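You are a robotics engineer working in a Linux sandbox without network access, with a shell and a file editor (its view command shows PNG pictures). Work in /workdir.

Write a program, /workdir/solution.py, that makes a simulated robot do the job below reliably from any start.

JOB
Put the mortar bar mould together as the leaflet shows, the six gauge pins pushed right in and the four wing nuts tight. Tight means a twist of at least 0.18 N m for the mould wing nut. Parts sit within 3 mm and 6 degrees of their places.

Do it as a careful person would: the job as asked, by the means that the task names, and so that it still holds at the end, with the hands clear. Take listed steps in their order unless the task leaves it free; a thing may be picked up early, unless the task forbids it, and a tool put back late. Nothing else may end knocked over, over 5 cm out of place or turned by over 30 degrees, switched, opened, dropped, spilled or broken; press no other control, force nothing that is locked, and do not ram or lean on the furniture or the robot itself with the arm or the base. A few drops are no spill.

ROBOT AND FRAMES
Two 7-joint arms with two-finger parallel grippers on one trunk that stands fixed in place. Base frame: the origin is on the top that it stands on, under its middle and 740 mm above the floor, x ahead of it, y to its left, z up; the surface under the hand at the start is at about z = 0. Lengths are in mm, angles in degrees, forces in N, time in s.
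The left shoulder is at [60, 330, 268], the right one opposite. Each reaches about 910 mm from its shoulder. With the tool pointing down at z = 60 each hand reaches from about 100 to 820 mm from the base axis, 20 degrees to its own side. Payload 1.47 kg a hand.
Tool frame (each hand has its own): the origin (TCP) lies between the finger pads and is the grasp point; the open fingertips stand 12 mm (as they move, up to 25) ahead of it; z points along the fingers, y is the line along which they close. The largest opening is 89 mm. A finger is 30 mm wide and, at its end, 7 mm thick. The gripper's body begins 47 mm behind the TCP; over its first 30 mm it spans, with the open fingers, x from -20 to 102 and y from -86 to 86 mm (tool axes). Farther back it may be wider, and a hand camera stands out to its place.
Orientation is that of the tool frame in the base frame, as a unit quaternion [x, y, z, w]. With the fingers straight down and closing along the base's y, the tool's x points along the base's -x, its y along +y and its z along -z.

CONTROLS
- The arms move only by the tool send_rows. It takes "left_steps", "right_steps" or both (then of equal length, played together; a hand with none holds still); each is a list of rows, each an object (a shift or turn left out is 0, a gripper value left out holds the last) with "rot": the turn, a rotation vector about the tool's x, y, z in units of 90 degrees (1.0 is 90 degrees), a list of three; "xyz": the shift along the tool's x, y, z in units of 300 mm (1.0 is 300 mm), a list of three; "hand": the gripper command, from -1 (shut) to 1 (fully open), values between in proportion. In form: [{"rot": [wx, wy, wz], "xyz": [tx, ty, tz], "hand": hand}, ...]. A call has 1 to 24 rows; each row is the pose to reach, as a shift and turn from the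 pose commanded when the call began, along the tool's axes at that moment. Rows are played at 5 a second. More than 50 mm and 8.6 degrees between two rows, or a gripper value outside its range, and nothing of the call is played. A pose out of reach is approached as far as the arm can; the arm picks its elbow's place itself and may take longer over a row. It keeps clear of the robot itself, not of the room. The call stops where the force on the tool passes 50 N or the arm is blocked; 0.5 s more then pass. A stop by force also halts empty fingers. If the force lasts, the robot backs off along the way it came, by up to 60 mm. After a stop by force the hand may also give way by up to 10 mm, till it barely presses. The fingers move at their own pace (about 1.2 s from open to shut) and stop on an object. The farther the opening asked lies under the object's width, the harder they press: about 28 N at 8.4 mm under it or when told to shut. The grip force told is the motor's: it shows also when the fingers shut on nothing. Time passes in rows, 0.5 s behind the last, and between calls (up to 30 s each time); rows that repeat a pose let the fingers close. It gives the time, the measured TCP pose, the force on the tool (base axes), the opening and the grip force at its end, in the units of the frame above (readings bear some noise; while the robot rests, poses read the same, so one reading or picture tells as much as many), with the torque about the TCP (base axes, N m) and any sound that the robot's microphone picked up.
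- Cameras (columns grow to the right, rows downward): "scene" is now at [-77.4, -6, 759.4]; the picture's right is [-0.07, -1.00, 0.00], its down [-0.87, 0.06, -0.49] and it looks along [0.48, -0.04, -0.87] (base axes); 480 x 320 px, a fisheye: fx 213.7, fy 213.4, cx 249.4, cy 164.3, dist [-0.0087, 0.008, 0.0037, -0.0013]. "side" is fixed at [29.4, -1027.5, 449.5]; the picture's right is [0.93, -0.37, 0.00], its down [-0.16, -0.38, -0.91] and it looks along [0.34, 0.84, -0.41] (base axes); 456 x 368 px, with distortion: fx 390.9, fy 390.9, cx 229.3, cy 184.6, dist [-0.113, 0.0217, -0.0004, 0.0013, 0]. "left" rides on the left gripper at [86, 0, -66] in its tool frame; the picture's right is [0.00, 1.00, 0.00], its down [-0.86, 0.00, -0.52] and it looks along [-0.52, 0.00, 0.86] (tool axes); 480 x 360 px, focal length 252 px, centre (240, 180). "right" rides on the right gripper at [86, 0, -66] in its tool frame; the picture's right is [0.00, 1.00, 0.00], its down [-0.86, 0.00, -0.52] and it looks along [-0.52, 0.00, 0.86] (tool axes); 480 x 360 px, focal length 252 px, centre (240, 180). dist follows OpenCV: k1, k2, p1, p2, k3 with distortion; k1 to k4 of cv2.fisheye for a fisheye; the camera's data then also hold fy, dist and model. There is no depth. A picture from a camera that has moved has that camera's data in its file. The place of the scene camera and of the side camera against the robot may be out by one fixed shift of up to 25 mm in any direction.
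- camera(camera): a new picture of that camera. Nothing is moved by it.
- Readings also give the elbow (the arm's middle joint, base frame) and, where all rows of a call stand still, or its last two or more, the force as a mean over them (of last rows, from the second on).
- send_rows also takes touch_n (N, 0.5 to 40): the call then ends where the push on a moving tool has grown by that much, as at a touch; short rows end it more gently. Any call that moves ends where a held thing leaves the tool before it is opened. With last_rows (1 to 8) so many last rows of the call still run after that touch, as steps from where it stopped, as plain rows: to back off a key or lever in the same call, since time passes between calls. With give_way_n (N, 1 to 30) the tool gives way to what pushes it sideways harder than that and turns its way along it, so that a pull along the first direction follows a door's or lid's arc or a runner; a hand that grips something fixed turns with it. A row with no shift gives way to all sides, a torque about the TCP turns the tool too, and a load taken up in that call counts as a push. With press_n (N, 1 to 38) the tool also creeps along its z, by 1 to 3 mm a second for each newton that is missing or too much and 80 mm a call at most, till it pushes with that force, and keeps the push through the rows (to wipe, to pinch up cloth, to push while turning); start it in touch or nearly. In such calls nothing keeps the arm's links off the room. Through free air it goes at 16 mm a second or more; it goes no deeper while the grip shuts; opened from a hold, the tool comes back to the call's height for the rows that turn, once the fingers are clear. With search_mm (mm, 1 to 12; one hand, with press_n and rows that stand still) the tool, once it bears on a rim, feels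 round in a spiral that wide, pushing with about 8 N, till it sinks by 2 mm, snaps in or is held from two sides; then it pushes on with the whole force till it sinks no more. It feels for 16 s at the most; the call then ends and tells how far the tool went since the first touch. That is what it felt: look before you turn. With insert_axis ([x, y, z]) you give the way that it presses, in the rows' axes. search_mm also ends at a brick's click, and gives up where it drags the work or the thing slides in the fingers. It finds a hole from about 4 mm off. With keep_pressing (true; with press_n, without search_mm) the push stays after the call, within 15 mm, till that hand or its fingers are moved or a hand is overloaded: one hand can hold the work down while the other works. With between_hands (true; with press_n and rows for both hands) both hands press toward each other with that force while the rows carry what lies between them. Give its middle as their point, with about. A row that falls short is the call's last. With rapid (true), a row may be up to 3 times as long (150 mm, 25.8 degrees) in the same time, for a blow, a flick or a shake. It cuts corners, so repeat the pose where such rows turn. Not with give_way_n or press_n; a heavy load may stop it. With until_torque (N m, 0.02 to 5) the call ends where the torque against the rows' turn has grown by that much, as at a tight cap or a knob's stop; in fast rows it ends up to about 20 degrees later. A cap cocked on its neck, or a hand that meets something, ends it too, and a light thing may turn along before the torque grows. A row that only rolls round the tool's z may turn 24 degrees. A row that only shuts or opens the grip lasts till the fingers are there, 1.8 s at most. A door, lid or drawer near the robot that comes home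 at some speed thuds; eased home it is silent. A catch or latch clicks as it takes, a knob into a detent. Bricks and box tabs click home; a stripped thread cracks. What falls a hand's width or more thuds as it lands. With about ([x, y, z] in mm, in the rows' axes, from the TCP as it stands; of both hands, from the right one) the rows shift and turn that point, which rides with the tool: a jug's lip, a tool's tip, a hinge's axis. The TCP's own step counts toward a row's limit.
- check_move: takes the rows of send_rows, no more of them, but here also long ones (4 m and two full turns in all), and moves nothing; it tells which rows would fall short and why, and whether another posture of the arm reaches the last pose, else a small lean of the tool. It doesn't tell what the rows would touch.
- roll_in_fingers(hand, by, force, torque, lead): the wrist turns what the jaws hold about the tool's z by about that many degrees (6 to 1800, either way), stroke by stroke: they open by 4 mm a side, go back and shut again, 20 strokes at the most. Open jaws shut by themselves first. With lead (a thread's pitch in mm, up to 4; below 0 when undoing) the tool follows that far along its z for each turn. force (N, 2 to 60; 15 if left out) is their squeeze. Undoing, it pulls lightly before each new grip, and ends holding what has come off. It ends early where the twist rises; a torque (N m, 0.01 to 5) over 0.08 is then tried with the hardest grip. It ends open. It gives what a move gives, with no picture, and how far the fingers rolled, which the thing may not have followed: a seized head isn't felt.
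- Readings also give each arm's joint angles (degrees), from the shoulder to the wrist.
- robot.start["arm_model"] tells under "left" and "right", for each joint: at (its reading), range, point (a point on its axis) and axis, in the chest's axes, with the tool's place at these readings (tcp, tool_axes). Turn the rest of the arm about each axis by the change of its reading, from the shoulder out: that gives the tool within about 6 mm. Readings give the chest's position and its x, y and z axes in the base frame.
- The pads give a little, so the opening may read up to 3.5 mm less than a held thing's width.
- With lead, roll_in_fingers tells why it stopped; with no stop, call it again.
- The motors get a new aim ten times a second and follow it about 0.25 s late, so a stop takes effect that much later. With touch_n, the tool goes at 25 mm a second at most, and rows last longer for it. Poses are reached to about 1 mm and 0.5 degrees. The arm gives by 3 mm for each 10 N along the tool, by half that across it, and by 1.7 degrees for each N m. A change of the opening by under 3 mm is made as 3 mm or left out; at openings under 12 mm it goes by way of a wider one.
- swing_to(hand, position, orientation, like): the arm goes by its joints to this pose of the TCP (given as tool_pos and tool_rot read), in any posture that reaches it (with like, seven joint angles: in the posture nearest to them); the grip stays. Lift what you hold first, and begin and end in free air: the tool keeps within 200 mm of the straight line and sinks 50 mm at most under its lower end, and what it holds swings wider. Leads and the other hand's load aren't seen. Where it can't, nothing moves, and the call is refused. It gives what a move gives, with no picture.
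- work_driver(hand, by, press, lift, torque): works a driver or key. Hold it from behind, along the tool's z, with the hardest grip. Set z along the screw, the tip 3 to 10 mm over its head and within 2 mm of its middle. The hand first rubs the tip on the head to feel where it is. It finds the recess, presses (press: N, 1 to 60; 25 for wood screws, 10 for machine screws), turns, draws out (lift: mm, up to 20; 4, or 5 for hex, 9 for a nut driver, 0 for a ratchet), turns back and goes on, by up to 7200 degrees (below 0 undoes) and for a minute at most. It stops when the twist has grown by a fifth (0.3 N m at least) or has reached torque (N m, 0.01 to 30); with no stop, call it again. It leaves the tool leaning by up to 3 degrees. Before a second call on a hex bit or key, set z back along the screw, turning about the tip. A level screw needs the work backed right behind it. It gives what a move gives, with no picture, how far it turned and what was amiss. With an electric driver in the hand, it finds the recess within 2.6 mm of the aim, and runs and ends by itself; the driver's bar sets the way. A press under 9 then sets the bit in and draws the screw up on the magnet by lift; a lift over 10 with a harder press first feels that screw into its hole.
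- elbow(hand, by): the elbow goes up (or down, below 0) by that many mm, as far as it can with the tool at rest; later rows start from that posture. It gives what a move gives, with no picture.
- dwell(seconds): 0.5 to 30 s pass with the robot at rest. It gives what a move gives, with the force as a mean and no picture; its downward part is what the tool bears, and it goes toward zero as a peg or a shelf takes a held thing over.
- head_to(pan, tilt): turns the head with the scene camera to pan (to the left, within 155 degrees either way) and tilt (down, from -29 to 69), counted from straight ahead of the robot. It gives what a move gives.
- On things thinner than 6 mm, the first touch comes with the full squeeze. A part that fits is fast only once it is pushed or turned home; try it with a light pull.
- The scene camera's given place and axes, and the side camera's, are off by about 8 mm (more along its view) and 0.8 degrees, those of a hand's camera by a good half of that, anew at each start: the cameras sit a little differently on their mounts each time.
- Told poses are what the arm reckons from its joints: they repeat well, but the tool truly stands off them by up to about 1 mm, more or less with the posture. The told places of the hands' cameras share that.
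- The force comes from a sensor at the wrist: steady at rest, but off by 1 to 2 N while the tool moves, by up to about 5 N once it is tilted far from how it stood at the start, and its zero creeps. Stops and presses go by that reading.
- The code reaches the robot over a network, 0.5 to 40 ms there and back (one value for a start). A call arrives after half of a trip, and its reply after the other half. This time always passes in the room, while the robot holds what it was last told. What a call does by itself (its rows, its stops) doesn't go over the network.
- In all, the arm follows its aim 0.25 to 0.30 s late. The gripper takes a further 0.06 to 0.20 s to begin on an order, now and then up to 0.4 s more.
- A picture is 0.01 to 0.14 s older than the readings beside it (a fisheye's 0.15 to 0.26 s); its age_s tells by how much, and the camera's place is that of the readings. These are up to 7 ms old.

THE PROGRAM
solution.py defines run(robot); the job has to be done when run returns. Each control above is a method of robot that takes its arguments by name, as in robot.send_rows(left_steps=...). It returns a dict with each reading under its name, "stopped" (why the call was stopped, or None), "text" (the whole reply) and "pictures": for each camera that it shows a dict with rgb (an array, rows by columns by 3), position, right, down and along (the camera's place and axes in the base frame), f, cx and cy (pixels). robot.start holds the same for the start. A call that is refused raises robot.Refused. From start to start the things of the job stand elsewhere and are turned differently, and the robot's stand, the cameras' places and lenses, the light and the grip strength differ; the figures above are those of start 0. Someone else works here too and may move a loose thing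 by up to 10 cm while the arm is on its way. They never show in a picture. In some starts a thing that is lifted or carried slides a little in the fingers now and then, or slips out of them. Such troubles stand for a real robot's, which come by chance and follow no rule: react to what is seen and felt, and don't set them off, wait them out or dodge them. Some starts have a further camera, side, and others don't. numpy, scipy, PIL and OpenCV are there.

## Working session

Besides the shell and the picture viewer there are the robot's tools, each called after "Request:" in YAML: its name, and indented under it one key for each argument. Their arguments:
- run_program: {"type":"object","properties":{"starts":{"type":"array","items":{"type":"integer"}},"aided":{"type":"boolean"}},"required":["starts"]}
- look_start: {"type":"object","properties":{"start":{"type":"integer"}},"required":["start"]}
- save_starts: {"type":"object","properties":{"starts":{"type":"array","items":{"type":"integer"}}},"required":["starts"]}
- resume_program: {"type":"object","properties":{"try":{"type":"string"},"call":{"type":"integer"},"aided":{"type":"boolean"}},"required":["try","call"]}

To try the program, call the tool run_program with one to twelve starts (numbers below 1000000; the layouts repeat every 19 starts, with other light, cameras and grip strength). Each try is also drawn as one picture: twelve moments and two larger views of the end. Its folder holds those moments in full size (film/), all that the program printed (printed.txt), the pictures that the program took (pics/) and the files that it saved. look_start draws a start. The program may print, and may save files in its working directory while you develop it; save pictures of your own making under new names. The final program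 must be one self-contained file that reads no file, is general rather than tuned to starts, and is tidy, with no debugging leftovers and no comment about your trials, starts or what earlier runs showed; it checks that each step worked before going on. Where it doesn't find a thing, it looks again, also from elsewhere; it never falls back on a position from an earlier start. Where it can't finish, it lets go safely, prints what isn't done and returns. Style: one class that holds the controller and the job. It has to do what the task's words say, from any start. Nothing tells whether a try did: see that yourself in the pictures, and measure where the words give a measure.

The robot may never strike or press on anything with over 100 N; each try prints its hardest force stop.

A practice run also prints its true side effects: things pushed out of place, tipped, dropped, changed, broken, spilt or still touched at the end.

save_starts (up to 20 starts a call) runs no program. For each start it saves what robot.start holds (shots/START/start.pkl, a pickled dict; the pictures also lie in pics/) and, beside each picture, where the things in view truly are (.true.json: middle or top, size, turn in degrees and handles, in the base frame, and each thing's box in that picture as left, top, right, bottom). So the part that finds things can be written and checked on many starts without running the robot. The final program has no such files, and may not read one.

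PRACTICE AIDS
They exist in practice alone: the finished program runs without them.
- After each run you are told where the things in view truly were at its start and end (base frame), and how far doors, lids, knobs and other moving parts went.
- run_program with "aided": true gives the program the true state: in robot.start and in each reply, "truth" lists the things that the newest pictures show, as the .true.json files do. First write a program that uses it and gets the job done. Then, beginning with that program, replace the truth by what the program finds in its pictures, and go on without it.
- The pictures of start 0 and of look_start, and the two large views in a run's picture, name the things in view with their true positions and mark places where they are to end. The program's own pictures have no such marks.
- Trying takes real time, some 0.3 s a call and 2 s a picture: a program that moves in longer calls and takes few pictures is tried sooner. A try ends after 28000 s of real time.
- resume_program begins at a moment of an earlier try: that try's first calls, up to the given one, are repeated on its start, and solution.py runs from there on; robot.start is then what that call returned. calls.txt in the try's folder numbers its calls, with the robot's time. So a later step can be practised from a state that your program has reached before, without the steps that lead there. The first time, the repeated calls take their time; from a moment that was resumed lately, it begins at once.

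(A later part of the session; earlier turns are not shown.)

```bash
cd /workdir/dev; cat i_plan.py i_see.py i_work.py
```

```text
    # ------------------------------------------------------------ choosing what to take, and how

    def seat(self, kind, i):
        """Where a part belongs, going by the base and the end plates as they were last seen."""
        if kind == 'wall':
            a, b = (carry(self.plates[k], (sign * GROOVES[i], 3, 0)) for k, sign in ((0, -1), (1, 1)))
            return self.base @ flat(*(a + b)[:2] / 2, np.degrees(np.arctan2(b[1] - a[1], b[0] - a[0])), BASE_TOP)
        if kind == 'pin':
            return self.base @ self.plates[i // 3] @ inv(PLACES['plate'][i // 3]) @ PLACES[kind][i]
        return self.base @ PLACES[kind][i]

    def rate_holds(self, hand, holds, chains, solids):
        """stations() for a list of chains for each hold; both results are indexed by hold and chain."""
        chains = np.array(chains)
        costs, joints = np.zeros(chains.shape[:2]), np.zeros(chains.shape[:2] + (7,))
        for opening in {option.opening for option in holds}:
            same = np.array([option.opening == opening for option in holds])
            cost, start = self.stations(hand, np.concatenate(chains[same]), hand_spheres(opening), solids)
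            costs[same], joints[same] = cost.reshape(same.sum(), -1), start.reshape(same.sum(), -1, 7)
        return costs, joints

    def takes(self, hand, holds, poses, solids):
        """What it costs to pick up or set down a part at these poses."""
        chains = [[descent(pose @ inv(option.grip)) for pose in poses] for option in holds]
        return self.rate_holds(hand, holds, chains, solids)

    def puts(self, hand, kind, holds):
        """The free seats as (place, spin), and what it costs to bring a part to them."""
        seats, costs, joints = [], [], []
        for i in set(range(COUNT[kind])) - self.fitted[kind]:
            chains = [[approach(kind, self.seat(kind, i) @ turn(z=spin), option.grip) for spin in SPINS[kind]]
                      for option in holds]
            cost, start = self.rate_holds(hand, holds, chains, self.mould((kind, i)) + self.clutter())
            seats += [(i, spin) for spin in SPINS[kind]]
            costs.append(np.where([[option.final] for option in holds], cost, np.inf))
            joints.append(start)
        return seats, np.hstack(costs), np.hstack(joints)

    def plan(self, kind):
        """The cheapest pick of a loose part; one that can go straight to a seat comes before any other."""
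        picks, onward = [], {}
        for hand, part in itertools.product(HANDS, [part for part in self.loose if part.kind == kind]):
            holds = HOLDS[stance(part)]
            costs, joints = self.takes(hand, holds, [part.pose], self.mould() + self.clutter(part))
            if np.isfinite(costs).any() and (hand, stance(part)) not in onward:
                onward[hand, stance(part)] = self.puts(hand, kind, holds)[1].min(axis=1)
            for k in np.flatnonzero(np.isfinite(costs[:, 0])):
                cost = costs[k, 0] + holds[k].cost + self.effort(hand, joints[k, 0]) + 2 * (1 - part.trust)
                cost += min(onward[hand, stance(part)][k], 20) + 3 * part.misses + self.dice.uniform(0, part.misses)
                picks.append(Bag(hand=hand, part=part, hold=holds[k], joints=joints[k, 0], cost=cost, slide=None))
        if not picks and kind in HALF:
            picks = [drag for drag in (self.plan_drag(part) for part in self.loose if part.kind == kind) if drag]
        return min(picks, key=lambda pick: pick.cost, default=None)

    def free_spots(self, radius):
        """Spots on the bench with that much room round them, the handiest first."""
        spots = plane_grid((120, 560), (-480, 481), 40.0).reshape(-1, 3)
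        inside = carry(inv(self.leaflet), spots)[:, :2]
        spots = spots[np.all((inside > BENCH[0] + radius + 40) & (inside < BENCH[2] - radius - 40), axis=1)]
        solids = self.room() + self.mould() + self.clutter()
        space = clearance(spots[:, None] + 8 * UP, np.zeros(1), solids) - radius
        spots, space = spots[space > 5], space[space > 5]
        return spots[np.argsort(np.linalg.norm(spots - (300, 0, 0), axis=1) - 3 * np.minimum(space, 50))]

    def plan_relay(self):
        """A free spot to set the load down, from where one of the hands can take it to a seat."""
        load, solids = self.load, self.mould() + self.clutter()
        holds = HOLDS[load.stance]
        onward = {hand: self.puts(hand, load.kind, holds)[1].min(axis=1) + [option.cost for option in holds]
                  for hand in HANDS}
        leads = []
        for spot in self.free_spots(45)[:40]:
            poses = [flat(spot[0], spot[1], yaw) @ RESTS[load.stance] for yaw in range(0, 360, 20)]
            costs, joints = (a[0] for a in self.takes(self.hand, [load], poses, solids))
            body = load_spheres(load.kind, np.eye(4))
            costs[clearance(carry_all(np.array(poses), body[:, :3]), body[:, 3], solids + self.room()) < 20] = np.inf
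            if np.isfinite(costs).any():
                costs += np.min([(self.takes(hand, holds, poses, solids)[0] + onward[hand][:, None]).min(axis=0)
                                 for hand in HANDS], axis=0).clip(max=20)
                best = costs.argmin()
                leads.append(Bag(pose=poses[best], joints=joints[best], cost=costs[best]))
            if sum(lead.cost < 20 for lead in leads) >= 4:
                break
        if not leads:
            raise Mishap(f'no free spot for the {load.kind}')
        return min(leads, key=lambda lead: lead.cost)

    def plan_drag(self, part):
        """A way to slide a bar from a spot where its middle can't be reached to one where it can."""
        solids, body = self.mould() + self.clutter(part), load_spheres(part.kind, np.eye(4))
        holds = drag_holds(part.kind)
        grabs = [Bag(hand=hand, hold=option, cost=cost + option.cost) for hand in HANDS for option, cost
                 in zip(holds, self.takes(hand, holds, [part.pose], solids)[0][:, 0]) if np.isfinite(cost)]
        ends = []
        for x, y, yaw in self.dice.normal(size=(900 * bool(grabs), 3)) * (50, 50, 20):
            end = part.pose @ flat(x, y, yaw)
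            swept = np.array([blend(part.pose, end, share) for share in np.linspace(0.1, 1, 10)])
            space = clearance(carry_all(swept, body[:, :3]), body[:, 3], solids + self.room())
            if space.min() > 4 and space[-1] > 12 and self.on_bench(Bag(kind=part.kind, pose=end), 110):
                ends.append(end)
            if len(ends) == 80:
                break
        if not ends:
            return None
        onward = np.min([self.takes(hand, HOLDS[part.kind], ends, solids)[0].min(axis=0) for hand in HANDS], axis=0)
        onward += [gap(end, part.pose) / 60 + swing_angle(end, part.pose) / 30 for end in ends]
        drags = []
        for grab in sorted(grabs, key=lambda grab: grab.cost)[:8]:
            tool = inv(grab.hold.grip)
            chains = [descent(part.pose @ tool) + [blend(part.pose, end, 0.5) @ tool] + descent(end @ tool)[::-1]
                      for end in ends]
            costs, joints = self.stations(grab.hand, chains, hand_spheres(grab.hold.opening), solids)
            n = (costs + onward).argmin()
            drags.append(Bag(hand=grab.hand, part=part, hold=grab.hold, joints=joints[n], slide=inv(part.pose) @ ends[n],
                             cost=costs[n] + onward[n] + grab.hold.cost))
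        return min((drag for drag in drags if np.isfinite(drag.cost)), key=lambda drag: drag.cost, default=None)

    # ------------------------------------------------------------ seeing the mould and the load

    def fit_mould(self, view, reaches):
        """Fit the base, and the end plates with their play on the studs."""
        solids = [(kind, self.seat(kind, i)) for kind in ('wall', 'pin') for i in self.fitted[kind]]
        solids += [(part.kind, part.pose) for part in self.loose]
        others = [planes for kind, pose in solids for planes in placed_solids(SHAPES[kind], inv(view.camera) @ pose)]
        others += [prism_solid(ngon(19, 8), 0, 28, inv(view.camera) @ self.seat('nut', i)) for i in self.fitted['nut']]
        level = shift(z=-self.base[2, 3]) @ self.base
        start = inv(view.camera) @ level

        def plates(x):
            return [place @ flat(*x[4 + 3 * i:7 + 3 * i]) for i, place in enumerate(PLACES['plate'])]

        def layout(x):
            base = start @ flat(*x[:4])
            items = [(view, SHAPES['plate'], base @ plates(x)[i], others, False) for i in self.fitted['plate']]
            upright = [planes for _, body, local, _, _ in items for planes in placed_solids(body, local)]
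            return items + [(view, SHAPES['base'], base, others + upright, False)]

        result = fit(layout, (4, 4, 2, 0.4) + (0.3, 0.3, 0.15) * 2, reaches)
        result.base, result.plates = level @ flat(*result.x[:4]), plates(result.x)
        return result

    def sight_mould(self, view):
        """Bring the mould's place up to date; the job goes back to planning if it has been moved."""
        result = self.fit_mould(view, (6, 4, 3, 2, 1.5))
        if result.score < 0.5:
            self.base_lost = True
            raise Mishap('the base is not where it was')
        self.base, self.plates = result.base, result.plates
        return result

    def find_mould(self):
        """Look for the base all round the place where it was."""
        view = self.look_at(self.base[:3, 3], (340, 400), (12, 28), lambda pose: self.dice.uniform(0, 2))
        found = self.find_base(view)
        if found is None:
            raise Mishap('the base is not to be seen')
        self.base, self.base_lost = found.pose, False
        self.take_stock(view)

    def sight_nut(self, view, i):
        """How the nut on a stud is turned and how high it stands; it is struck off if it isn't there."""
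        fits = [fit_flat(view, 'nut', self.seat('nut', i) @ flat(0, 0, yaw, height), (), (0.6, 0.6, 8, 2), (3, 2, 1.5))
                for yaw in range(0, 180, 15) for height in (0.5, THREAD_START - 0.5)]
        best = max(fits, key=lambda found: found.score)
        if best.score < 0.45 or not shows_brass(view, 'nut', best.pose):
            self.strike_off('nut', i)
        return best.pose

    def sight_pin(self, view, i):
        """How far a pin stands out from its seat; it is struck off if it isn't there."""
        seat, plate = self.seat('pin', i), self.base @ self.plates[i // 3]
        blockers = placed_solids(SHAPES['plate'], inv(view.camera) @ plate)
        fits = []
        for out, roll in itertools.product((0, 4, 8, 12), (0, 30)):
            pose = seat @ shift(x=-out) @ turn(x=roll)
            found = fit(lambda x: [(view, SHAPES['pin'], inv(view.camera) @ pose @ nudge(x), blockers, False)],
                        (3, 0.5, 0.3, 10, 2, 2), (3, 2, 1.5))
            fits.append(Bag(score=found.score - 0.004 * out, out=out - found.x[0], pose=pose @ nudge(found.x)))
        best = max(fits, key=lambda found: found.score)
        if best.score < 0.4 or not shows_brass(view, 'pin', best.pose):
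            self.strike_off('pin', i)
        return best.out

    def strike_off(self, kind, i):
        self.fitted[kind].discard(i)
        if kind == 'nut':
            self.tight.discard(i)
        self.leads.append(self.seat(kind, i)[:3, 3])
        raise Mishap(f'a {kind} is missing from the mould')

    def screens(self, view):
        """What may hide parts of the load from the camera: the fingers and the end plates."""
        solids = [box_solid(box, view.tool) for box in finger_boxes(view.width)]
        solids += [box_solid((-100, 100, -6, 2, 0, 38), self.base @ self.plates[i]) for i in self.fitted['plate']]
        return [planes @ view.camera for planes in solids]

    def fit_load(self, view, grip, spread, roll=0.0):
        """Fit the load between the fingers; it can slide on the pads and swivel about them."""
        mount, body = inv(view.camera) @ view.tool, CLOSE_SHAPES[self.load.kind]
        screens, pivot = self.screens(view), shift(self.load.pad[0], 0, self.load.pad[1])

        def moved(x):
            return pivot @ nudge(x[:6]) @ inv(pivot) @ grip

        result = fit(lambda x: [(view, body, mount @ moved(x) @ turn(z=roll + sum(x[6:])), screens, True)],
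                     spread, (7, 5, 3, 2, 1.5))
        result.grip = moved(result.x)
        return result

    def guess_load(self, view):
        """The likeliest grips among many that have slid and swivelled."""
        load, mount = self.load, inv(view.camera) @ view.tool
        body, pivot = CLOSE_SHAPES[load.kind], shift(load.pad[0], 0, load.pad[1])
        screens = self.screens(view)
        slides = plane_grid((-14, 14.1), (-10, 14.1), 1.0).reshape(-1, 3)[:, [0, 2, 1]]
        leads = []
        for pitch in np.arange(-15, 15.1, 1.0):
            grip = pivot @ turn(y=pitch) @ inv(pivot) @ load.grip
            edges = seen_edges(view, body, mount @ grip, screens, True)
            grips = np.repeat(grip[None], len(slides), axis=0)
            grips[:, :3, 3] += slides
            evidence, _ = edge_scores(view, edges.points[::2], edges.tangents[::2], mount @ grips, 1.5)
            merit = evidence.sum(axis=1) / np.sqrt(evidence.shape[1] + 10)
            leads.append((merit.max(), grips[merit.argmax()]))
        return [grip for _, grip in sorted(leads, key=lambda lead: -lead[0])[:5]]

    def sight_load(self, view, fresh=False):
        """Find how the load sits between the fingers, and note if it had better be taken anew."""
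        load, play = self.load, np.array(PLAY[self.load.kind])
        rolls, spread = (NUT_ROLLS, np.append(play, 3)) if load.stance == 'lying nut' else ((0,), play)
        seen = max((self.fit_load(view, load.grip, spread, roll) for roll in rolls), key=lambda result: result.score)
        if load.kind not in HALF:
            # One camera can't tell which way a small part has slid, only that it has.
            load.astray |= bool(seen.score < 0.45 or abs(seen.x[0]) > 1.3 or abs(seen.x[4]) > 4)
            load.grip = load.grip if load.astray else seen.grip
            return seen
        kept = self.fit_load(view, load.grip, play * ((1, 1, 1, 1, 0.2, 1) if fresh else (0.02, 1, 0.02, 1, 0.02, 1)))
        if max(kept.score, seen.score) < 0.7:
            others = [self.fit_load(view, grip, play) for grip in self.guess_load(view)]
            seen = max(others + [seen], key=lambda result: result.evidence)
        best = seen if seen.evidence > kept.evidence + 0.06 * kept.count else kept
        if best.score > 0.45 and (fresh or best is seen):
            load.grip = best.grip
        load.astray |= bool(best.score < 0.45 or swing_angle(load.grip, load.taken) > 9)
        return best

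    # ------------------------------------------------------------ picking up and setting down

    def move(self, goal, **options):
        stopped = self.glide(goal, **options)
        if stopped:
            raise Mishap(f'a move was cut short: {stopped}')

    def locate(self, part):
        """Look for a part where it was seen last; forget it if it is no longer there."""
        view, solids = self.look(), self.mould() + self.clutter(part)
        self.mask_bench(view)
        part.misses += 1
        seen = fit_flat(view, part.kind, part.pose, solids, (4, 4, 4, 0.3), (7, 5, 3, 2, 1.5))
        if part.kind in HALF and view.bench_warm and bar_merit(view, part.kind, seen.pose, solids, 1) > 0.45:
            part.pose = seen.pose
            return part
        self.loose = [other for other in self.loose if other is not part]
        self.take_stock(view, part.spot)
        other = next((other for other in self.loose if np.linalg.norm(other.spot - part.spot) < 12), None)
        if part.kind not in HALF and seen.score > max(0.65, other.score + 0.1 if other else 0):
            part.pose = seen.pose
            self.loose = [rest for rest in self.loose if rest is not other] + [part]
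            return part
        if other is not None and stance(other) == stance(part):
            twins = [other.pose] + [other.pose @ turn(z=180)] * (part.kind in ('wall', 'nut'))
            other.pose, other.misses = min(twins, key=lambda pose: swing_angle(pose, part.pose)), part.misses
            if swing_angle(other.pose, part.pose) < 20:
                return other
        self.leads.append(part.spot)
        raise Mishap(f'the {part.kind} is not where it was')

    def grasp(self, pick):
        """Go to a part, look closely and shut the fingers on it."""
        option = pick.hold
        self.use(pick.hand)
        self.jaws(option.opening + 20)
        self.travel(pick.joints, HOVER @ pick.part.pose @ inv(option.grip))
        part = self.locate(pick.part)
        solids = self.mould() + self.clutter(part)
        if not np.isfinite(self.takes(self.hand, [option], [part.pose], grown(solids, -2))[0][0, 0]):
            raise Mishap(f'something is in the way of the {part.kind}')
        self.jaws(option.opening)
        self.move(shift(z=40) @ part.pose @ inv(option.grip), step=20, rest=1)
        view = self.look()
        self.mask_bench(view)
        guesses = find_brass(view, solids, part.spot) if part.kind not in HALF and view.bench_warm else []
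        guesses = [guess.pose for guess in guesses + [part] if guess.kind == part.kind
                   and gap(guess.pose, part.pose) < 8 and swing_angle(guess.pose, part.pose) < 20]
        seen = max((fit_flat(view, part.kind, pose, solids, (3, 3, 4, 0.3), (6, 4, 3, 2, 1.5)) for pose in guesses),
                   key=lambda found: found.score)
        if part.kind == 'plate' and groove_side(view, seen.pose) < 0:
            part.pose = seen.pose @ turn(z=180)
            raise Mishap('the plate stands the other way round')
        if seen.score < 0.4:
            raise Mishap(f'the {part.kind} is not clear to see')
        part.pose = seen.pose
        goal = part.pose @ inv(option.grip)
        self.move(shift(z=32) @ goal, step=10)
        self.move(goal, step=5, touch_n=6)
        width = self.jaws(0)
        if abs(width - option.width) > 2.5:
            self.jaws(option.opening)
            raise Mishap(f'the {part.kind} was not caught')
        return part

    def pick_up(self, pick):
        part = self.grasp(pick)
        self.loose = [other for other in self.loose if other is not part]
        self.loads[self.hand] = Bag(**vars(pick.hold), kind=part.kind, stance=stance(part), misses=part.misses,
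                                    tries=0, astray=False)
        self.load.grip = self.load.taken = inv(self.tool()) @ part.pose
        self.move(HOVER @ self.aim, step=15)
        self.sight_load(self.look(), fresh=True)

    def drag(self, pick):
        part = self.grasp(pick)
        part.pose = part.pose @ pick.slide
        part.spot = middle(part.kind, part.pose)
        self.glide(part.pose @ inv(pick.hold.grip), step=5, touch_n=15)
        self.jaws(pick.hold.opening)
        self.move(HOVER @ self.aim)

    def let_go(self):
        load, self.loads[self.hand] = self.load, None
        self.jaws(load.opening)

    def set_aside(self):
        """Set the load down on a free spot, to take it anew."""
        load, spot = self.load, self.plan_relay()
        self.travel(spot.joints, HOVER @ spot.pose @ inv(load.grip))
        self.sight_load(self.look())
        self.move(shift(z=12) @ spot.pose @ inv(load.grip), step=15)
        self.glide(shift(z=-0.3) @ spot.pose @ inv(load.grip), step=1, touch_n=4)
        self.let_go()
        self.loose.append(Bag(kind=load.kind, pose=spot.pose, spot=middle(load.kind, spot.pose), trust=0.8,
                              score=0.0, misses=load.misses - 1))
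        self.move(HOVER @ self.aim)
```

```bash
cd /workdir/dev; cat i_xfit.py i_yjob.py z_dev.py rf.py
```

```text
    # ------------------------------------------------------------ fitting the parts

    def place_of_load(self, seat):
        return inv(seat) @ self.tool() @ self.load.grip

    def line_up(self, pose, back):
        """Bring the load to a pose by way of a point just before it, where the arm's sag is taken out."""
        goal = pose @ inv(self.load.grip)
        self.move(shift(*back) @ goal, step=12)
        self.aims[self.hand] = self.tool()
        self.move(goal, step=5, rest=2)

    def wiggle(self, way, depth, radius, **options):
        """Go depth along the z of a frame while weaving across it, so that a part slips off any rim."""
        rows = np.arange(1, 25)
        weave = radius * np.sin(2 * np.pi * rows[:, None] / (8, 6, 12)) * (1, 1, 0.35)
        return self.play([way @ flat(*sway, depth * row / 24) @ inv(way) @ self.aim
                          for row, sway in zip(rows, weave)], **options)

    def wrench(self):
        return np.concatenate([self.reading('ft_force'), self.reading('wrist_torque')])

    def ease(self, free):
        """Shift and turn away from what pushes the load sideways; free is the wrench with nothing touched."""
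        x, y, _, _, _, twist = self.wrench() - free
        spot = self.aim[:3, 3]
        step = np.clip((0.25 * x, 0.25 * y, 3 * twist), (-1, -1, -0.5), (1, 1, 0.5))
        self.move(shift(*spot) @ flat(*step) @ shift(*-spot) @ self.aim)

    def deliver(self):
        """Bring the load to the handiest free seat, or else to a spot from where it can go there."""
        load = self.load
        seats, costs, joints = self.puts(self.hand, load.kind, [load])
        costs = costs[0] + self.effort(self.hand, joints[0])
        load.tries += 1
        if load.astray or load.tries > 3 or not np.isfinite(costs.min()):
            self.set_aside()
            return False
        i, spin = seats[costs.argmin()]
        above = approach(load.kind, self.seat(load.kind, i) @ turn(z=spin), load.grip)[0]
        self.travel(joints[0, costs.argmin()], above)
        view = self.look()
        self.sight_load(view)
        self.sight_mould(view)
        if load.astray:
            raise Mishap(f'the {load.kind} has slid in the fingers')
        put_in = {'pin': self.insert_pin, 'nut': self.start_nut}.get(load.kind, self.lower_bar)
        put_in(self.seat(load.kind, i) @ turn(z=spin))
        self.fitted[load.kind].add(i)
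        return True

    def level_bar(self, seat):
        """If the bar has swivelled in the fingers, raise its low end; tells the height of the other above the seat."""
        aim, load, grip = self.aim, self.load, self.load.grip
        self.sight_load(self.look())
        self.aims[self.hand] = aim
        if abs(self.place_of_load(seat)[0, 3]) > 4.5:
            load.grip = grip
        place = self.place_of_load(seat)
        tilt = rotvec(place)[1]
        end = carry(place, (-np.sign(tilt) * HALF[load.kind][0] * 0.92, 0, 0))
        if abs(tilt) > 1:
            self.move(seat @ shift(*end) @ turn(y=-tilt) @ shift(*-end) @ inv(seat) @ self.aim, step=1.2)
        return end[2]

    def sink_bar(self, seat, free, entry):
        """Work a bar down stage by stage; tells whether it came to rest on the base."""
        for _ in range(14):
            height = self.place_of_load(seat)[2, 3]
            stopped = self.wiggle(seat @ DOWN, min(height + 4, 4 if height > entry - 6 else 11), 1.1, touch_n=9)
            height = self.level_bar(seat)
            if stopped and height < 2:
                return True
            if height > entry - 2.5:
                return False
            if stopped:
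                self.move(shift(z=2.5) @ self.aim, step=1, rest=2)
            self.ease(free)
        return False

    def lower_bar(self, seat):
        load = self.load
        entry = STUD_TOP - BASE_TOP if load.kind == 'plate' else BAR_HEIGHT
        self.line_up(shift(z=entry + 1.5) @ seat, 5 * UP)
        free = self.wrench()
        self.wiggle(seat @ DOWN, 4.5, 1.3 + 0.3 * load.tries)
        if not self.sink_bar(seat, free, entry):
            for _ in range(int((entry + 14 - self.place_of_load(seat)[2, 3]) / 11)):
                self.wiggle(seat @ DOWN, -11, 0.8)
            raise Mishap(f'the {load.kind} did not go in')
        if load.kind == 'plate':
            self.move(shift(*-seat[:3, 1] * (1.8 + self.place_of_load(seat)[1, 3])) @ self.aim, step=1, rest=1)
        self.let_go()
        self.move(HOVER @ self.aim, step=20)

    def feel_in(self, way, start, depth):
        """From start, work a small load by depth along the z of way into its seat; tells whether it went in."""
        for x, y in ((0, 0), (1.2, 0), (-1.2, 0), (0, 1.2), (0, -1.2)):
            self.line_up(way @ shift(x, y) @ inv(way) @ start, -4 * way[:3, 2])
            self.wiggle(way, 4.5, 1.5, touch_n=8)
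            for attempt in range(5):
                gone = (self.tool() @ self.load.grip - start)[:3, 3] @ way[:3, 2]
                if gone > depth - 1.5:
                    return True
                if attempt == 4 or (attempt and gone < 4.5):
                    break
                self.wiggle(way, depth + 1 - gone, 0.8, touch_n=6)
            self.wiggle(way, -gone - 2, 0.5)
        return False

    def insert_pin(self, seat):
        self.move(approach('pin', seat, self.load.grip)[1], step=15)
        if not self.feel_in(seat @ turn(y=90), seat @ shift(x=-25.5), 24.5):
            self.load.astray = True
            raise Mishap('the pin did not go in')
        grip = self.load.grip
        self.let_go()
        self.push_pin(seat, grip)

    def push_pin(self, seat, grip):
        """Push a pin home with the edge of the shut fingers, turned as they would be to hold it at grip."""
        edge = carry(inv(grip), [(x, 0, fingertip(0) - z) for x in (-15.1, 15.1) for z in range(25)])
        home = seat @ shift(x=-16 - edge[np.abs(edge[:, 2]) < 6.5, 0].max()) @ inv(grip)
        self.move(shift(*-10 * seat[:3, 0]) @ home, step=10)
        self.jaws(0)
        self.glide(shift(*4 * seat[:3, 0]) @ home, step=1, touch_n=7)
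        if (home - self.tool())[:3, 3] @ seat[:3, 0] > 2:
            self.wiggle(seat @ turn(y=90), 12, 0.8, touch_n=10)
        self.move(shift(*-10 * seat[:3, 0]) @ home, step=10)
        self.move(shift(z=80) @ self.aim)

    def start_nut(self, seat):
        if not self.feel_in(seat @ DOWN, shift(z=STUD_TOP - MOULD_TOP + 1.5) @ seat, 8.5):
            self.load.astray = True
            raise Mishap('the nut did not go onto its stud')
        self.let_go()
        self.move(HOVER @ self.aim, step=20)

    # ------------------------------------------------------------ tightening

    def plan_turning(self, i):
        """The hand, and the stretch of its wrist's turn over a stud, that are the least awkward."""
        plans, solids = [], self.mould(('nut', i)) + self.clutter()
        tools = [self.seat('nut', i) @ turn(z=yaw) @ TURNING for yaw in range(0, 360, 15)]
        chains = [[HOVER @ tool] + [tool @ turn(z=roll) for roll in np.linspace(-20, 205, 10)] for tool in tools]
        for hand in HANDS:
            costs, joints = self.stations(hand, chains, hand_spheres(NUT_CLEAR), solids)
            costs += self.effort(hand, joints)
            k = costs.argmin()
            plans.append(Bag(hand=hand, yaw=15 * k, joints=joints[k], cost=costs[k]))
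        best = min(plans, key=lambda plan: plan.cost)
        if not np.isfinite(best.cost):
            raise Mishap('no room to turn the nut')
        return best

    def roll(self, start, was, to, step=22.0, **options):
        """Turn the tool about its axis, between angles counted from start; tells the angle that it got to."""
        count = int(abs(to - was) / step) + 1
        sink = np.linspace(0, max(to - was, 0) / 150, count + 1)
        stopped = self.play([start @ turn(z=angle) @ shift(z=depth)
                             for angle, depth in zip(np.linspace(was, to, count + 1), sink)][1:], **options)
        if stopped and 'torque' not in stopped:
            raise Mishap(f'the turn was cut short: {stopped}')
        return (heading(inv(start) @ self.tool()) + 60) % 360 - 60 if stopped else to

    def twist(self):
        return self.reading('wrist_torque')[2]

    def screw_down(self, start, angle):
        """Half turns with the hub between the pads till the nut bears, then small steps till it is tight."""
        bearing, unloaded = False, []
        for _ in range(22):
            unloaded.append(self.twist())
            if abs(self.jaws(0) - 12) > 2.5:
                raise Mishap('the nut was not caught')
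            if not bearing and angle < 180:
                angle = self.roll(start, angle, 180, until_torque=0.15)
                bearing = angle != 180
            for _ in range(int(min(205 - angle, 70) / 5) if bearing else 0):
                angle = self.roll(start, angle, angle + 5, step=1.3)
                if self.twist() - np.mean(unloaded) > TIGHT:
                    self.jaws(NUT_CLEAR)
                    return
            bearing = self.twist() - np.mean(unloaded) > 0.12
            self.jaws(NUT_CLEAR)
            if angle > 160:
                angle = self.roll(start, angle, angle - 180)
        raise Mishap('the nut does not get tight')

    def tighten(self, i):
        plan = self.plan_turning(i)
        self.use(plan.hand)
        self.jaws(NUT_CLEAR)
        self.travel(plan.joints, HOVER @ self.seat('nut', i) @ turn(z=plan.yaw) @ TURNING)
        view = self.look()
        self.sight_mould(view)
        nut = self.sight_nut(view, i)
        start = self.seat('nut', i) @ turn(z=plan.yaw) @ TURNING
        angle = self.roll(HOVER @ start, 0, (heading(start) - heading(nut) + 15) % 180 - 15)
        self.move(shift(z=25) @ start @ turn(z=angle), step=25)
        self.move(start @ turn(z=angle), step=5, touch_n=6)
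        self.screw_down(start, angle)
        self.move(shift(z=70) @ self.aim)
        if self.sight_nut(self.look(), i)[2, 3] > MOULD_TOP + 3:
            raise Mishap('the nut binds before it is down')
        self.tight.add(i)
        if len(self.tight) == COUNT['nut']:
            self.inspected.clear()

    # ------------------------------------------------------------ the job

    def recover(self):
        """After a mishap, get the hand straight up into free air."""
        for _ in range(3):
            spheres = self.bulk(self.reading('width'), self.load)
            rise = TRAVEL_FLOOR + 15 - (carry(self.tool(), spheres[:, :3])[:, 2] - spheres[:, 3]).min()
            if self.load is None and rise > 0:
                self.jaws(min(self.reading('width') + 12, WIDE))
            if rise <= 0 or not self.glide(shift(z=rise + 1) @ self.aim, step=5, touch_n=20):
                return
            if self.load:
                self.leads.append(self.tool()[:3, 3])
                self.let_go()

    def persist(self, step, *arguments, tries=16):
        """Repeat a step till it tells that it is done, getting clear and looking again after each mishap."""
        upset = False
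        for _ in range(tries):
            try:
                if upset:
                    self.recover()
                if self.base_lost:
                    self.find_mould()
                upset = False
                if step(*arguments) is not False:
                    return
            except (Mishap, ValueError, cv2.error, self.robot.Refused) as mishap:
                self.note(mishap)
                upset = True
        raise Mishap(f'{step.__name__} did not succeed')

    @staticmethod
    def note(mishap):
        print('Trying again:', mishap)

    def ready_hand(self, hand):
        self.use(hand)
        self.calibrate()

    def fit_next(self, kind):
        """One go at bringing another part of a kind to its seat."""
        if self.load is None:
            if self.leads:
                self.search(lambda: all(self.missing(other) <= 0 for other in COUNT), limit=4)
            pick = self.plan(kind)
            if pick is None:
                self.loose = [part for part in self.loose if part.kind != kind]
                self.search(lambda: self.missing(kind) <= 0)
                return False
            if pick.slide is not None:
                self.drag(pick)
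                return False
            self.pick_up(pick)
        return self.deliver()

    def press_home(self, i):
        holds = [option for option in HOLDS['pin'] if option.final]
        chains = [[approach('pin', self.seat('pin', i), option.grip)] for option in holds]
        rated = {hand: self.rate_holds(hand, holds, chains, self.mould(('pin', i)) + self.clutter()) for hand in HANDS}
        hand = min(HANDS, key=lambda hand: rated[hand][0].min())
        k = rated[hand][0].argmin()
        if not np.isfinite(rated[hand][0][k, 0]):
            raise Mishap('no room to push the pin')
        self.use(hand)
        self.jaws(0)
        self.travel(rated[hand][1][k, 0], chains[k][0][0])
        self.sight_mould(self.look())
        for pose in approach('pin', self.seat('pin', i), holds[k].grip)[1:3]:
            self.move(pose, step=10, touch_n=8)
        self.push_pin(self.seat('pin', i), holds[k].grip)

    def inspect_pins(self, side):
        """Look at the pins of one end plate, and push in one that stands out."""
        plate = self.base @ PLACES['plate'][side]
        self.jaws(WIDE)
        try:
            view = self.look_at(carry(plate, (0, -6, 20)), (200, 250), (12, 28), lambda pose: abs(
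                carry(inv(plate), (pose @ CAMERA_MOUNT)[:3, 3])[1] + 30) / 20 + 2 * abs(pose[:3, 0] @ plate[:3, 0]))
        except Mishap:
            self.use(HANDS[self.hand == 'left'])
            raise
        self.sight_mould(view)
        for i in sorted(self.fitted['pin'] & set(range(3 * side, 3 * side + 3))):
            if self.sight_pin(view, i) > 1.5:
                self.press_home(i)
                return False
        self.inspected.add(side)
        return True

    def next_step(self):
        """The first thing on the leaflet that is still to do."""
        for kind in COUNT:
            if self.load and self.load.kind != kind and len(self.fitted[kind]) < COUNT[kind]:
                return self.set_aside,
            if len(self.fitted[kind]) < COUNT[kind]:
                return self.fit_next, kind
            if kind == 'pin' and len(self.inspected) < 2:
                return self.inspect_pins, min({0, 1} - self.inspected)
        slack = [i for i in (0, 3, 1, 2) if i not in self.tight]
        return (self.tighten, slack[0]) if slack else None

    def advance(self):
        step, *arguments = self.next_step()
        return step(*arguments)

    def withdraw(self):
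        """Set down what is still held, and raise the hand."""
        for step in (self.recover, self.set_aside, self.park):
            try:
                if self.load or step != self.set_aside:
                    self.persist(step, tries=3)
            except Mishap as mishap:
                print(mishap)

    def work(self):
        try:
            self.persist(self.get_bearings, tries=4)
            for hand in HANDS[::-1]:
                self.persist(self.ready_hand, hand, tries=4)
            self.persist(self.read_leaflet, tries=4)
            self.persist(self.search, lambda: all(self.missing(kind) <= 0 for kind in COUNT), tries=4)
            for _ in range(60):
                if self.next_step() is None:
                    break
                self.persist(self.advance)
        except Mishap as mishap:
            print('Giving up:', mishap)
        self.withdraw()
        undone = [f'{COUNT[kind] - len(places)} x {kind} not fitted' for kind, places in self.fitted.items()
                  if len(places) < COUNT[kind]]
        undone += ['pins not checked'] * (len(self.inspected) < 2)
        undone += [f'{4 - len(self.tight)} x nut not tight'] * (len(self.tight) < 4)
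        print('Not done: ' + ', '.join(undone) if undone else 'The mould is assembled and its nuts are tight.')

import pickle, time, os, copy, traceback
np.set_printoptions(precision=2,suppress=True,linewidth=200)
NAMES={'plate':'end plate','wall':'mould wall','pin':'gauge pin','nut':'mould wing nut'}
class Spy:
    "logs pictures, states and truth for offline work"
    def __init__(s,robot):
        s.r=robot; s.Refused=robot.Refused; s.start=robot.start; s.truth=robot.start.get('truth'); s.job=None; s.n=0; s.T=time.time(); s.calls=0; s.f=open('trace.txt','w')
    def __getattr__(s,name):
        def call(**k):
            s.calls+=1
            try: o=getattr(s.r,name)(**k)
            except s.r.Refused as e:
                print(s.calls,name,'REFUSED',e,np.round(k.get('like',[])),np.round(k.get('position',[])),file=s.f,flush=True); raise
            j=s.job
            if name=='camera':
                s.truth=o.get('truth'); s.n+=1
                where=[f.name for f in traceback.extract_stack() if f.name not in('call','look','<module>')][-3:]
                pickle.dump(dict(picture=o['pictures'][k['camera']],camera=k['camera'],truth=s.truth,state=j.snapshot(),where=where,call=s.calls),open(f'v{s.n:03d}.pkl','wb'))
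                print(s.calls,'camera',k['camera'],f'v{s.n:03d}',where,file=s.f,flush=True)
            elif name!='check_move':
                h=j.hand; extra=[l for l in o['text'].split('\n') if (':' not in l[:26] or l.startswith(('sound','heard'))) and 'joints allow' not in l and not l.startswith('stopped')]
                print(s.calls,name,h,len(k.get(h+'_steps',[])),{a:b for a,b in k.items() if a in('touch_n','press_n','search_mm','until_torque','give_way_n')},'t',o['t'],o[h+'_tool_pos'],'F',o[h+'_ft_force'],'T',o[h+'_wrist_torque'],'w',o[h+'_width'],o[h+'_grip_force'],'q',np.round(o[h+'_joint angles']).astype(int).tolist(),(o['stopped'] or '')[:90],extra or '',file=s.f,flush=True)
            return o
        return call
class Dev(Assembler):
    def snapshot(s):
        d={k:v for k,v in vars(s).items() if k not in('robot','now','dice') and not callable(v)}
        d['now']={k:v for k,v in s.now.items() if k not in('pictures','truth')}
        return d
    def say(s,*a):
        print('   #',*a,f"[{s.robot.calls} t={s.now['t']} real={time.time()-s.robot.T:.0f}]",file=s.robot.f,flush=True)
    def truth(s,kind,spot):
        L=[t for t in s.robot.truth or [] if t['name']==NAMES.get(kind,'mould base')]
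        if L:
            t=min(L,key=lambda t:np.linalg.norm(np.array(t['centre'])-spot)); return np.array(t['centre']),t['yaw'],t['tilt']
    def err(s,kind,pose):
        t=s.truth(kind,middle(kind,pose) if kind in BOXES else pose[:3,3])
        if t is None: return 'unseen'
        m=middle(kind,pose) if kind in BOXES else pose[:3,3]
        return f"err{np.round(m-t[0],1)} yaw{wrap(heading(pose)-t[1]-90*(kind=='plate'),180):.1f} tilt{t[2]}"
    def sight_load(s,view,fresh=False):
        g=s.load.grip
        try: r=super().sight_load(view,fresh)
        except Mishap as m: s.say(m); raise
        d=s.load.grip; p=np.array([s.load.pad[0],0,s.load.pad[1]]); e=d@inv(g)
        print('   # load',s.load.kind,f'{r.score:.2f}',r.count,'ASTRAY '+str(r.x.round(1)) if s.load.astray else '','same' if d is g else np.append(carry(e,p)-p,rotvec(e)).round(1),s.err(s.load.kind,view.tool@d),file=s.robot.f,flush=True); return r
    def fit_mould(s,view,reaches):
        r=super().fit_mould(view,reaches); print('   # mould',f'{r.score:.2f}',r.count,r.x.round(2),s.err('base',r.base),file=s.robot.f,flush=True); return r
    def note(s,m):
        print('   # MISHAP',repr(m)[:150],[f.name for f in traceback.extract_tb(m.__traceback__)][3:],file=s.robot.f,flush=True)
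        if not isinstance(m,Mishap): traceback.print_exc(file=s.robot.f)
    def advance(s):
        st=s.next_step(); r=super().advance(); print('   # STEP',st[0].__name__,st[1:],r,s.now['t'],file=s.robot.f,flush=True); return r
    def pick_up(s,p):
        print('   # PICK',p.hand,stance(p.part),p.part.spot.round(),p.hold.pitch,p.hold.opening,p.hold.final,round(p.cost,1),file=s.robot.f,flush=True); return super().pick_up(p)
    def set_aside(s):
        s.say('ASIDE',s.load.stance,s.load.astray,s.load.tries); return super().set_aside()
    def drag(s,p):
        s.say('DRAG',p.part.kind); return super().drag(p)
    def level_bar(s,seat):
        r=super().level_bar(seat); print('   # height',round(r,1),file=s.robot.f); return r
    def sight_nut(s,v,i):
        r=super().sight_nut(v,i); print('   # nut',i,r[2,3].round(1),s.err('nut',r),file=s.robot.f); return r
    def sight_pin(s,v,i):
        r=super().sight_pin(v,i); print('   # pin',i,round(r,1),s.err('pin',s.seat('pin',i)),file=s.robot.f); return r
def resumed(robot,path):
    spy=Spy(robot); j=Dev.__new__(Dev); vars(j).update(pickle.load(open('/workdir/runs/'+path+'.pkl','rb'))['state']); vars(j).setdefault('failed',{h:[] for h in HANDS}); j.robot=spy; spy.job=j; j.dice=np.random.default_rng(0); j.now=robot.start; j.skew=dict(j.offsets); j.aims={h:j.tool(h) for h in HANDS}; return j
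def tell(j,w=''):
    print(w,j.reading('tool_pos'),'F',j.reading('ft_force'),'T',j.reading('wrist_torque'),'w',j.reading('width'),(j.now['stopped'] or '')[:230])
def true(j,kind):
    j.look(); p=j.tool()[:3,3]; L=[t for t in j.robot.truth if t['name']==NAMES[kind]]
    if L: t=min(L,key=lambda t:np.linalg.norm(np.array(t['centre'])-p)); print('   truth',t['centre'],t['yaw'],t['tilt'],t.get('foot_top_z'))
def run(robot):
    spy=Spy(robot); j=Dev(spy); spy.job=j; j.work(); j.say('end')
```

```bash
cd /workdir/dev; cat t4.py t4lib.py dbg.py v.py w2.py x.py tr.sh t15.py; ls /workdir/runs; ls /workdir/runs/030_start9 | head -20
```

```text
"offline: plan the whole job on true layouts"
from dbg import *
LF=pickle.load(open('leaflets.pkl','rb'))
KIND={v:k for k,v in NAMES.items()}
def setup(s):
    j=Dev(Bag(start=dict(S(s)))); j.leaflet=LF[s]@shift(x=10)
    for t in layout(s):
        c=flat(*t['centre'][:2],t['yaw'])
        if t['name']=='mould base': j.base=c
        elif t['name'] in KIND:
            k=KIND[t['name']]; p={'plate':c@turn(z=90),'wall':c,'pin':c@shift(-4,0,7),'nut':c@NUT_LYING if t['tilt']>45 else c}[k]
            j.loose.append(Bag(kind=k,pose=p,trust=1,misses=0))
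    for h in HANDS: j.now[h+'_joint angles']=REST; j.now[h+'_width']=40
    return j
import faulthandler,resource; faulthandler.dump_traceback_later(int(os.environ.get("TO",9000)),exit=True); resource.setrlimit(resource.RLIMIT_AS,(1500<<20,1500<<20))
def go(j,q):
    try: r=len(j.route(q))
    except Mishap: r='NOROUTE'
    j.now[j.hand+'_joint angles']=q; return r
for s in map(int,sys.argv[1:]):
    j=setup(s); T=time.time(); out=[]
    if j.missing('nut')>0: j.loose.append(Bag(kind='nut',pose=flat(*j.free_spots(60)[0][:2],40)@NUT_LYING,trust=1,misses=0))
    for kind in COUNT:
        bad=0
        for _ in range(12):
            if bad>1: break
            if len(j.fitted[kind])==COUNT[kind]: break
            p=j.plan(kind)
            if p is None: out.append(f'NOPICK {kind} {[q.pose[:2,3] for q in j.loose if q.kind==kind]}'); break
            if p.hand!=j.hand: go(j,REST); j.hand=p.hand
            r=go(j,p.joints); j.loose=[q for q in j.loose if q is not p.part]
            if p.slide is not None:
                p.part.pose=p.part.pose@p.slide; j.loose.append(p.part); out.append(f'DRAG{p.hand[0]}({p.cost:.0f},{p.slide[:2,3].round()},{heading(p.slide):.0f})[{r}]'); continue
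            L=j.loads[j.hand]=Bag(**vars(p.hold),kind=kind,stance=stance(p.part))
            seats,c,q=j.puts(j.hand,kind,[L]); k=[h is p.hold for h in HOLDS[L.stance]].index(True)
            if np.isfinite(c.min()):
                b=c[0].argmin(); r2=go(j,q[0,b]); j.fitted[kind].add(seats[b][0]); out.append(f'{L.stance[:2]}{p.hand[0].upper()}{k}({p.cost:.0f},{c.min():.0f})'+('' if r in(1,2,3) and r2 in(1,2,3) else f'[{r},{r2}]'))
            else:
                try: e=j.plan_relay()
                except Mishap as m: out.append(str(m)); j.loads[j.hand]=None; break
                r2=go(j,e.joints); bad+=e.cost>=20; j.loose.append(Bag(kind=kind,pose=e.pose,trust=1,misses=0)); out.append(f'RELAY-{L.stance[:2]}{p.hand[0].upper()}{k}({p.cost:.0f},{e.cost:.0f})'+('' if r in(1,2,3) and r2 in(1,2,3) else f'[{r},{r2}]'))
            j.loads[j.hand]=None
    print(s,f'{time.time()-T:.0f}s',*out,flush=True)
"offline: plan the whole job on true layouts"
from dbg import *
LF=pickle.load(open('leaflets.pkl','rb'))
KIND={v:k for k,v in NAMES.items()}
def setup(s):
    j=Dev(Bag(start=dict(S(s)))); j.leaflet=LF[s]@shift(x=10)
    for t in layout(s):
        c=flat(*t['centre'][:2],t['yaw'])
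        if t['name']=='mould base': j.base=c
        elif t['name'] in KIND:
            k=KIND[t['name']]; p={'plate':c@turn(z=90),'wall':c,'pin':c@shift(-4,0,7),'nut':c@NUT_LYING if t['tilt']>45 else c}[k]
            j.loose.append(Bag(kind=k,pose=p,trust=1,misses=0))
    for h in HANDS: j.now[h+'_joint angles']=REST; j.now[h+'_width']=40
    return j
import pickle,sys,glob,os,time,json
sys.path.insert(0,'/workdir/dev')
from sheet import sheet
open('/tmp/all.py','w').write(''.join(open(f).read() for f in sorted(glob.glob('/workdir/dev/[a-i]_*.py'))+['/workdir/dev/z_dev.py']))
exec(compile(open('/tmp/all.py').read(),'/tmp/all.py','exec'))
np.set_printoptions(precision=2,suppress=True,linewidth=200)
S=lambda s:pickle.load(open(f'/workdir/shots/{s}/start.pkl','rb'))
def draw(items,scale=2,colour=(255,0,0),ims=None):
    ims={} if ims is None else ims
    for view,body,local,bl,own in items:
        if id(view) not in ims: ims[id(view)]=cv2.resize(view.rgb,None,fx=scale,fy=scale,interpolation=cv2.INTER_CUBIC)
        im=ims[id(view)]; e=seen_edges(view,body,local,bl,own)
        for p in (e.pixels+.5)*scale-.5: cv2.circle(im,(int(round(p[0])),int(round(p[1]))),0 if scale<3 else 1,colour,-1)
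    return list(ims.values())
def restore(path):
    d=pickle.load(open(path,'rb')); j=Dev.__new__(Dev); vars(j).update(d['state']); j.dice=np.random.default_rng(0); vars(j).setdefault('failed',{h:[] for h in HANDS})
    j.robot=Bag(truth=d['truth'],camera=lambda camera:{'pictures':{camera:d['picture']}},calls=0,T=0,f=open('/dev/null','w'))
    v=None
    if d['camera']!='scene': v=j.look(); v.rgb=d['picture']['rgb']
    return j,v,d
def shots(run,word=''):
    out=[]
    for p in sorted(glob.glob(f'/workdir/runs/{run}/v*.pkl')):
        if word in ' '.join(pickle.load(open(p,'rb'))['where']): out.append(p)
    return out
def layout(s):
    "all true things of a layout"
    T={}
    for f in glob.glob(f'/workdir/shots/{s%19}/pics/*.true.json'):
        for t in json.load(open(f))['things']: T[tuple(t['centre'])]=t
    return list(T.values())
"python3 v.py run n n n : pictures with model overlay"
from dbg import *
run=sys.argv[1]; ims=[]; scale=int(os.environ.get('Z',1))
for n in sys.argv[2:]:
    j,v,d=restore(f'/workdir/runs/{run}/v{int(n):03d}.pkl'); C=inv(v.camera)
    if os.environ.get('RAW'): ims.append(cv2.resize(v.rgb,None,fx=scale,fy=scale,interpolation=cv2.INTER_CUBIC)); continue
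    try:
        if j.load: j.sight_load(v)
    except Mishap as m: print(m)
    r=j.fit_mould(v,(6,4,3,2,1.5)); print(n,d['where'],'mould',round(r.score,2),r.count)
    if r.score>.5: j.base,j.plates=r.base,r.plates
    I={}
    things=[(k,j.seat(k,i)) for k in('wall','pin') for i in j.fitted[k]]+[('plate',j.base@j.plates[i]) for i in j.fitted['plate']]
    bl=[p for k,t in things for p in placed_solids(SHAPES[k],C@t)]
    draw([(v,SHAPES['base'],C@j.base,bl,False)]+[(v,SHAPES[k],C@t,[],False) for k,t in things if k=='plate'],scale,(255,0,0),I)
    draw([(v,SHAPES[p.kind],C@p.pose,[],False) for p in j.loose],scale,(0,0,255),I)
    if j.load: draw([(v,SHAPES[j.load.kind],C@v.tool@j.load.grip,[],False)],scale,(255,255,0),I)
    ims+=list(I.values())
sheet(ims,'/workdir/pics/s.png',min(len(ims),3 if scale==1 else 2),1)
"python3 w2.py run:n ... : load overlay, cropped: before (cyan) and after (red)"
from dbg import *
ims=[]
for a in sys.argv[1:]:
    run,n=a.split(':'); j,v,d=restore(f'/workdir/runs/{run}/v{int(n):03d}.pkl'); C=inv(v.camera); g=j.load.grip
    play=np.array(PLAY['wall']); k=j.fit_load(v,g,play*(0.02,1,0.02,1,0.02,1))
    r=j.sight_load(v,'pick_up' in d['where'][-1:]); print(a,'kept',round(k.score,2),k.count,'best',round(r.score,2),r.count,j.err(j.load.kind,v.tool@j.load.grip))
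    fingers=[box_solid(box,C@v.tool) for box in finger_boxes(v.width)]
    I={}; draw([(v,CLOSE_SHAPES[j.load.kind],C@v.tool@g,fingers,True)],4,(0,255,255),I)
    if j.load.grip is not g: draw([(v,CLOSE_SHAPES[j.load.kind],C@v.tool@j.load.grip,fingers,True)],4,(255,0,0),I)
    ims.append(I[id(v)][170*4:360*4,195*4:290*4])
sheet(ims,'/workdir/pics/s.png',min(len(ims),4),1)
"python3 x.py run:n ... : crop round the loose part or load nearest to the tool, raw | overlay"
from dbg import *
ims=[]
for a in sys.argv[1:]:
    run,n=a.split(':'); j,v,d=restore(f'/workdir/runs/{run}/v{int(n):03d}.pkl'); C=inv(v.camera)
    if j.load: kind,pose=j.load.kind,v.tool@j.load.grip
    else: p=min(j.loose,key=lambda p:np.linalg.norm((p.spot-carry(v.tool,(0,0,30)))[:2])); kind,pose=p.kind,p.pose
    c=project(v,middle(kind,pose)).round().astype(int); R=40; Z=4
    I={}; draw([(v,SHAPES[kind],C@pose,[],True)],Z,(0,255,255),I); im=np.pad(I[id(v)],((R*Z,R*Z),(R*Z,R*Z),(0,0)))
    ims.append(im[c[1]*Z:(c[1]+2*R)*Z,c[0]*Z:(c[0]+2*R)*Z].copy()); cv2.putText(ims[-1],a[9:],(2,14),0,.5,(255,0,0),1)
sheet(ims,'/workdir/pics/s.png',min(len(ims),4),1)
#!/bin/bash
# tr.sh run from to : compact trace
awk -v a=${2:-0} -v b=${3:-99999} '/^[0-9]/{n=$1} n>=a&&n<=b' /workdir/runs/$1/trace.txt | sed -E "s/ q \[[^]]*\]//; s/send_rows //; s/camera (left|right) //; s/\{\} //; s/, /,/g; s/'//g; s/ +/ /g" | cut -c1-${W:-170}
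from t4lib import *
def why(j,hand,chain,spheres,solids):
    arm=j.arms[hand]; room=j.room(); other=j.arm_spheres(HANDS[hand=='left'],REST); chain=np.array(chain); m=carry_all(chain,spheres[:,:3])
    sp=[clearance(m,spheres[:,3],[s]).min() for s in solids+room]; k=int(np.argmin(sp))
    out=f'tool {sp[k]:.0f}@{k-len(solids)}'
    J,real=postures(arm,chain[-1:]); 
    for q in J[real]:
        q=q[None]; links,tool=link_spheres(arm,q),carry_all(tool_frames(arm,q),spheres[:,:3]); up=arm.link<=2
        ev=np.concatenate([links,tool],axis=1); rr=np.concatenate([arm.radii,spheres[:,3]])
        out+=f" | s{strain(arm,q)[0]:.0f} l{clearance(links[:,2:],arm.radii[2:],solids+room)[0]-8:.0f} u{sphere_gap(tool,spheres[:,3],links[:,up],arm.radii[up])[0]-12:.0f} o{sphere_gap(ev,rr,other[:,:3],other[:,3])[0]-50:.0f}"
    return out
if __name__=='__main__':
    j=setup(1); j.fitted['plate']={0,1}; j.fitted['wall']={0,1,2}; p=[q for q in j.loose if q.kind=='wall' and q.pose[0,3]<100][0]; j.loose=[q for q in j.loose if q.kind in('pin','nut') or q is p]
    for hand in HANDS:
        for share,yaw,pitch in itertools.product((.92,.6,-.92),(0,180),(0,25)):
            o=hold(np.eye(4),(share*82.5,0,30),yaw,pitch,(0,13),10,28,0)
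            print(hand,share,yaw,pitch,why(j,hand,descent(p.pose@inv(o.grip)),hand_spheres(28),j.mould()+j.clutter(p))[:150])
002_start0
003_start0
004_start0
005_start0
006_start0
007_start0
008_start0
009_start0
009_start11
009_start5
010_start0
011_start0
012_start0
013_start0
014_start0
015_start0
016_start0
017_start0
018_start0
019_start0
020_start0
021_start0
022_start0
023_start0
024_start0
025_start0
026_start0
027_start0
027_start1
027_start2
027_start3
028_start3
029_start0
030_start0
030_start1
030_start10
030_start12
030_start16
030_start3
030_start5
030_start9
031_start3
calls.txt
film
film.png
pics
printed.txt
solution.py
trace.txt
v001.pkl
v002.pkl
v003.pkl
v004.pkl
v005.pkl
v006.pkl
v007.pkl
v008.pkl
v009.pkl
v010.pkl
v011.pkl
v012.pkl
v013.pkl
```

```bash
cd /workdir/runs; ls 030_start0 | grep -v pkl; ls 030_start0/film; ls *.png 2>/dev/null | tail; ls /workdir
```

```text
calls.txt
film
film.png
pics
printed.txt
solution.py
trace.txt
00_0s.png
01_39s.png
02_90s.png
03_134s.png
04_220s.png
05_349s.png
06_545s.png
07_712s.png
08_893s.png
09_1054s.png
10_1298s.png
11_1545s.png
dev
dev_bak1
pics
runs
shots
solution.py
start0
sum.txt
tools_sum.py
```

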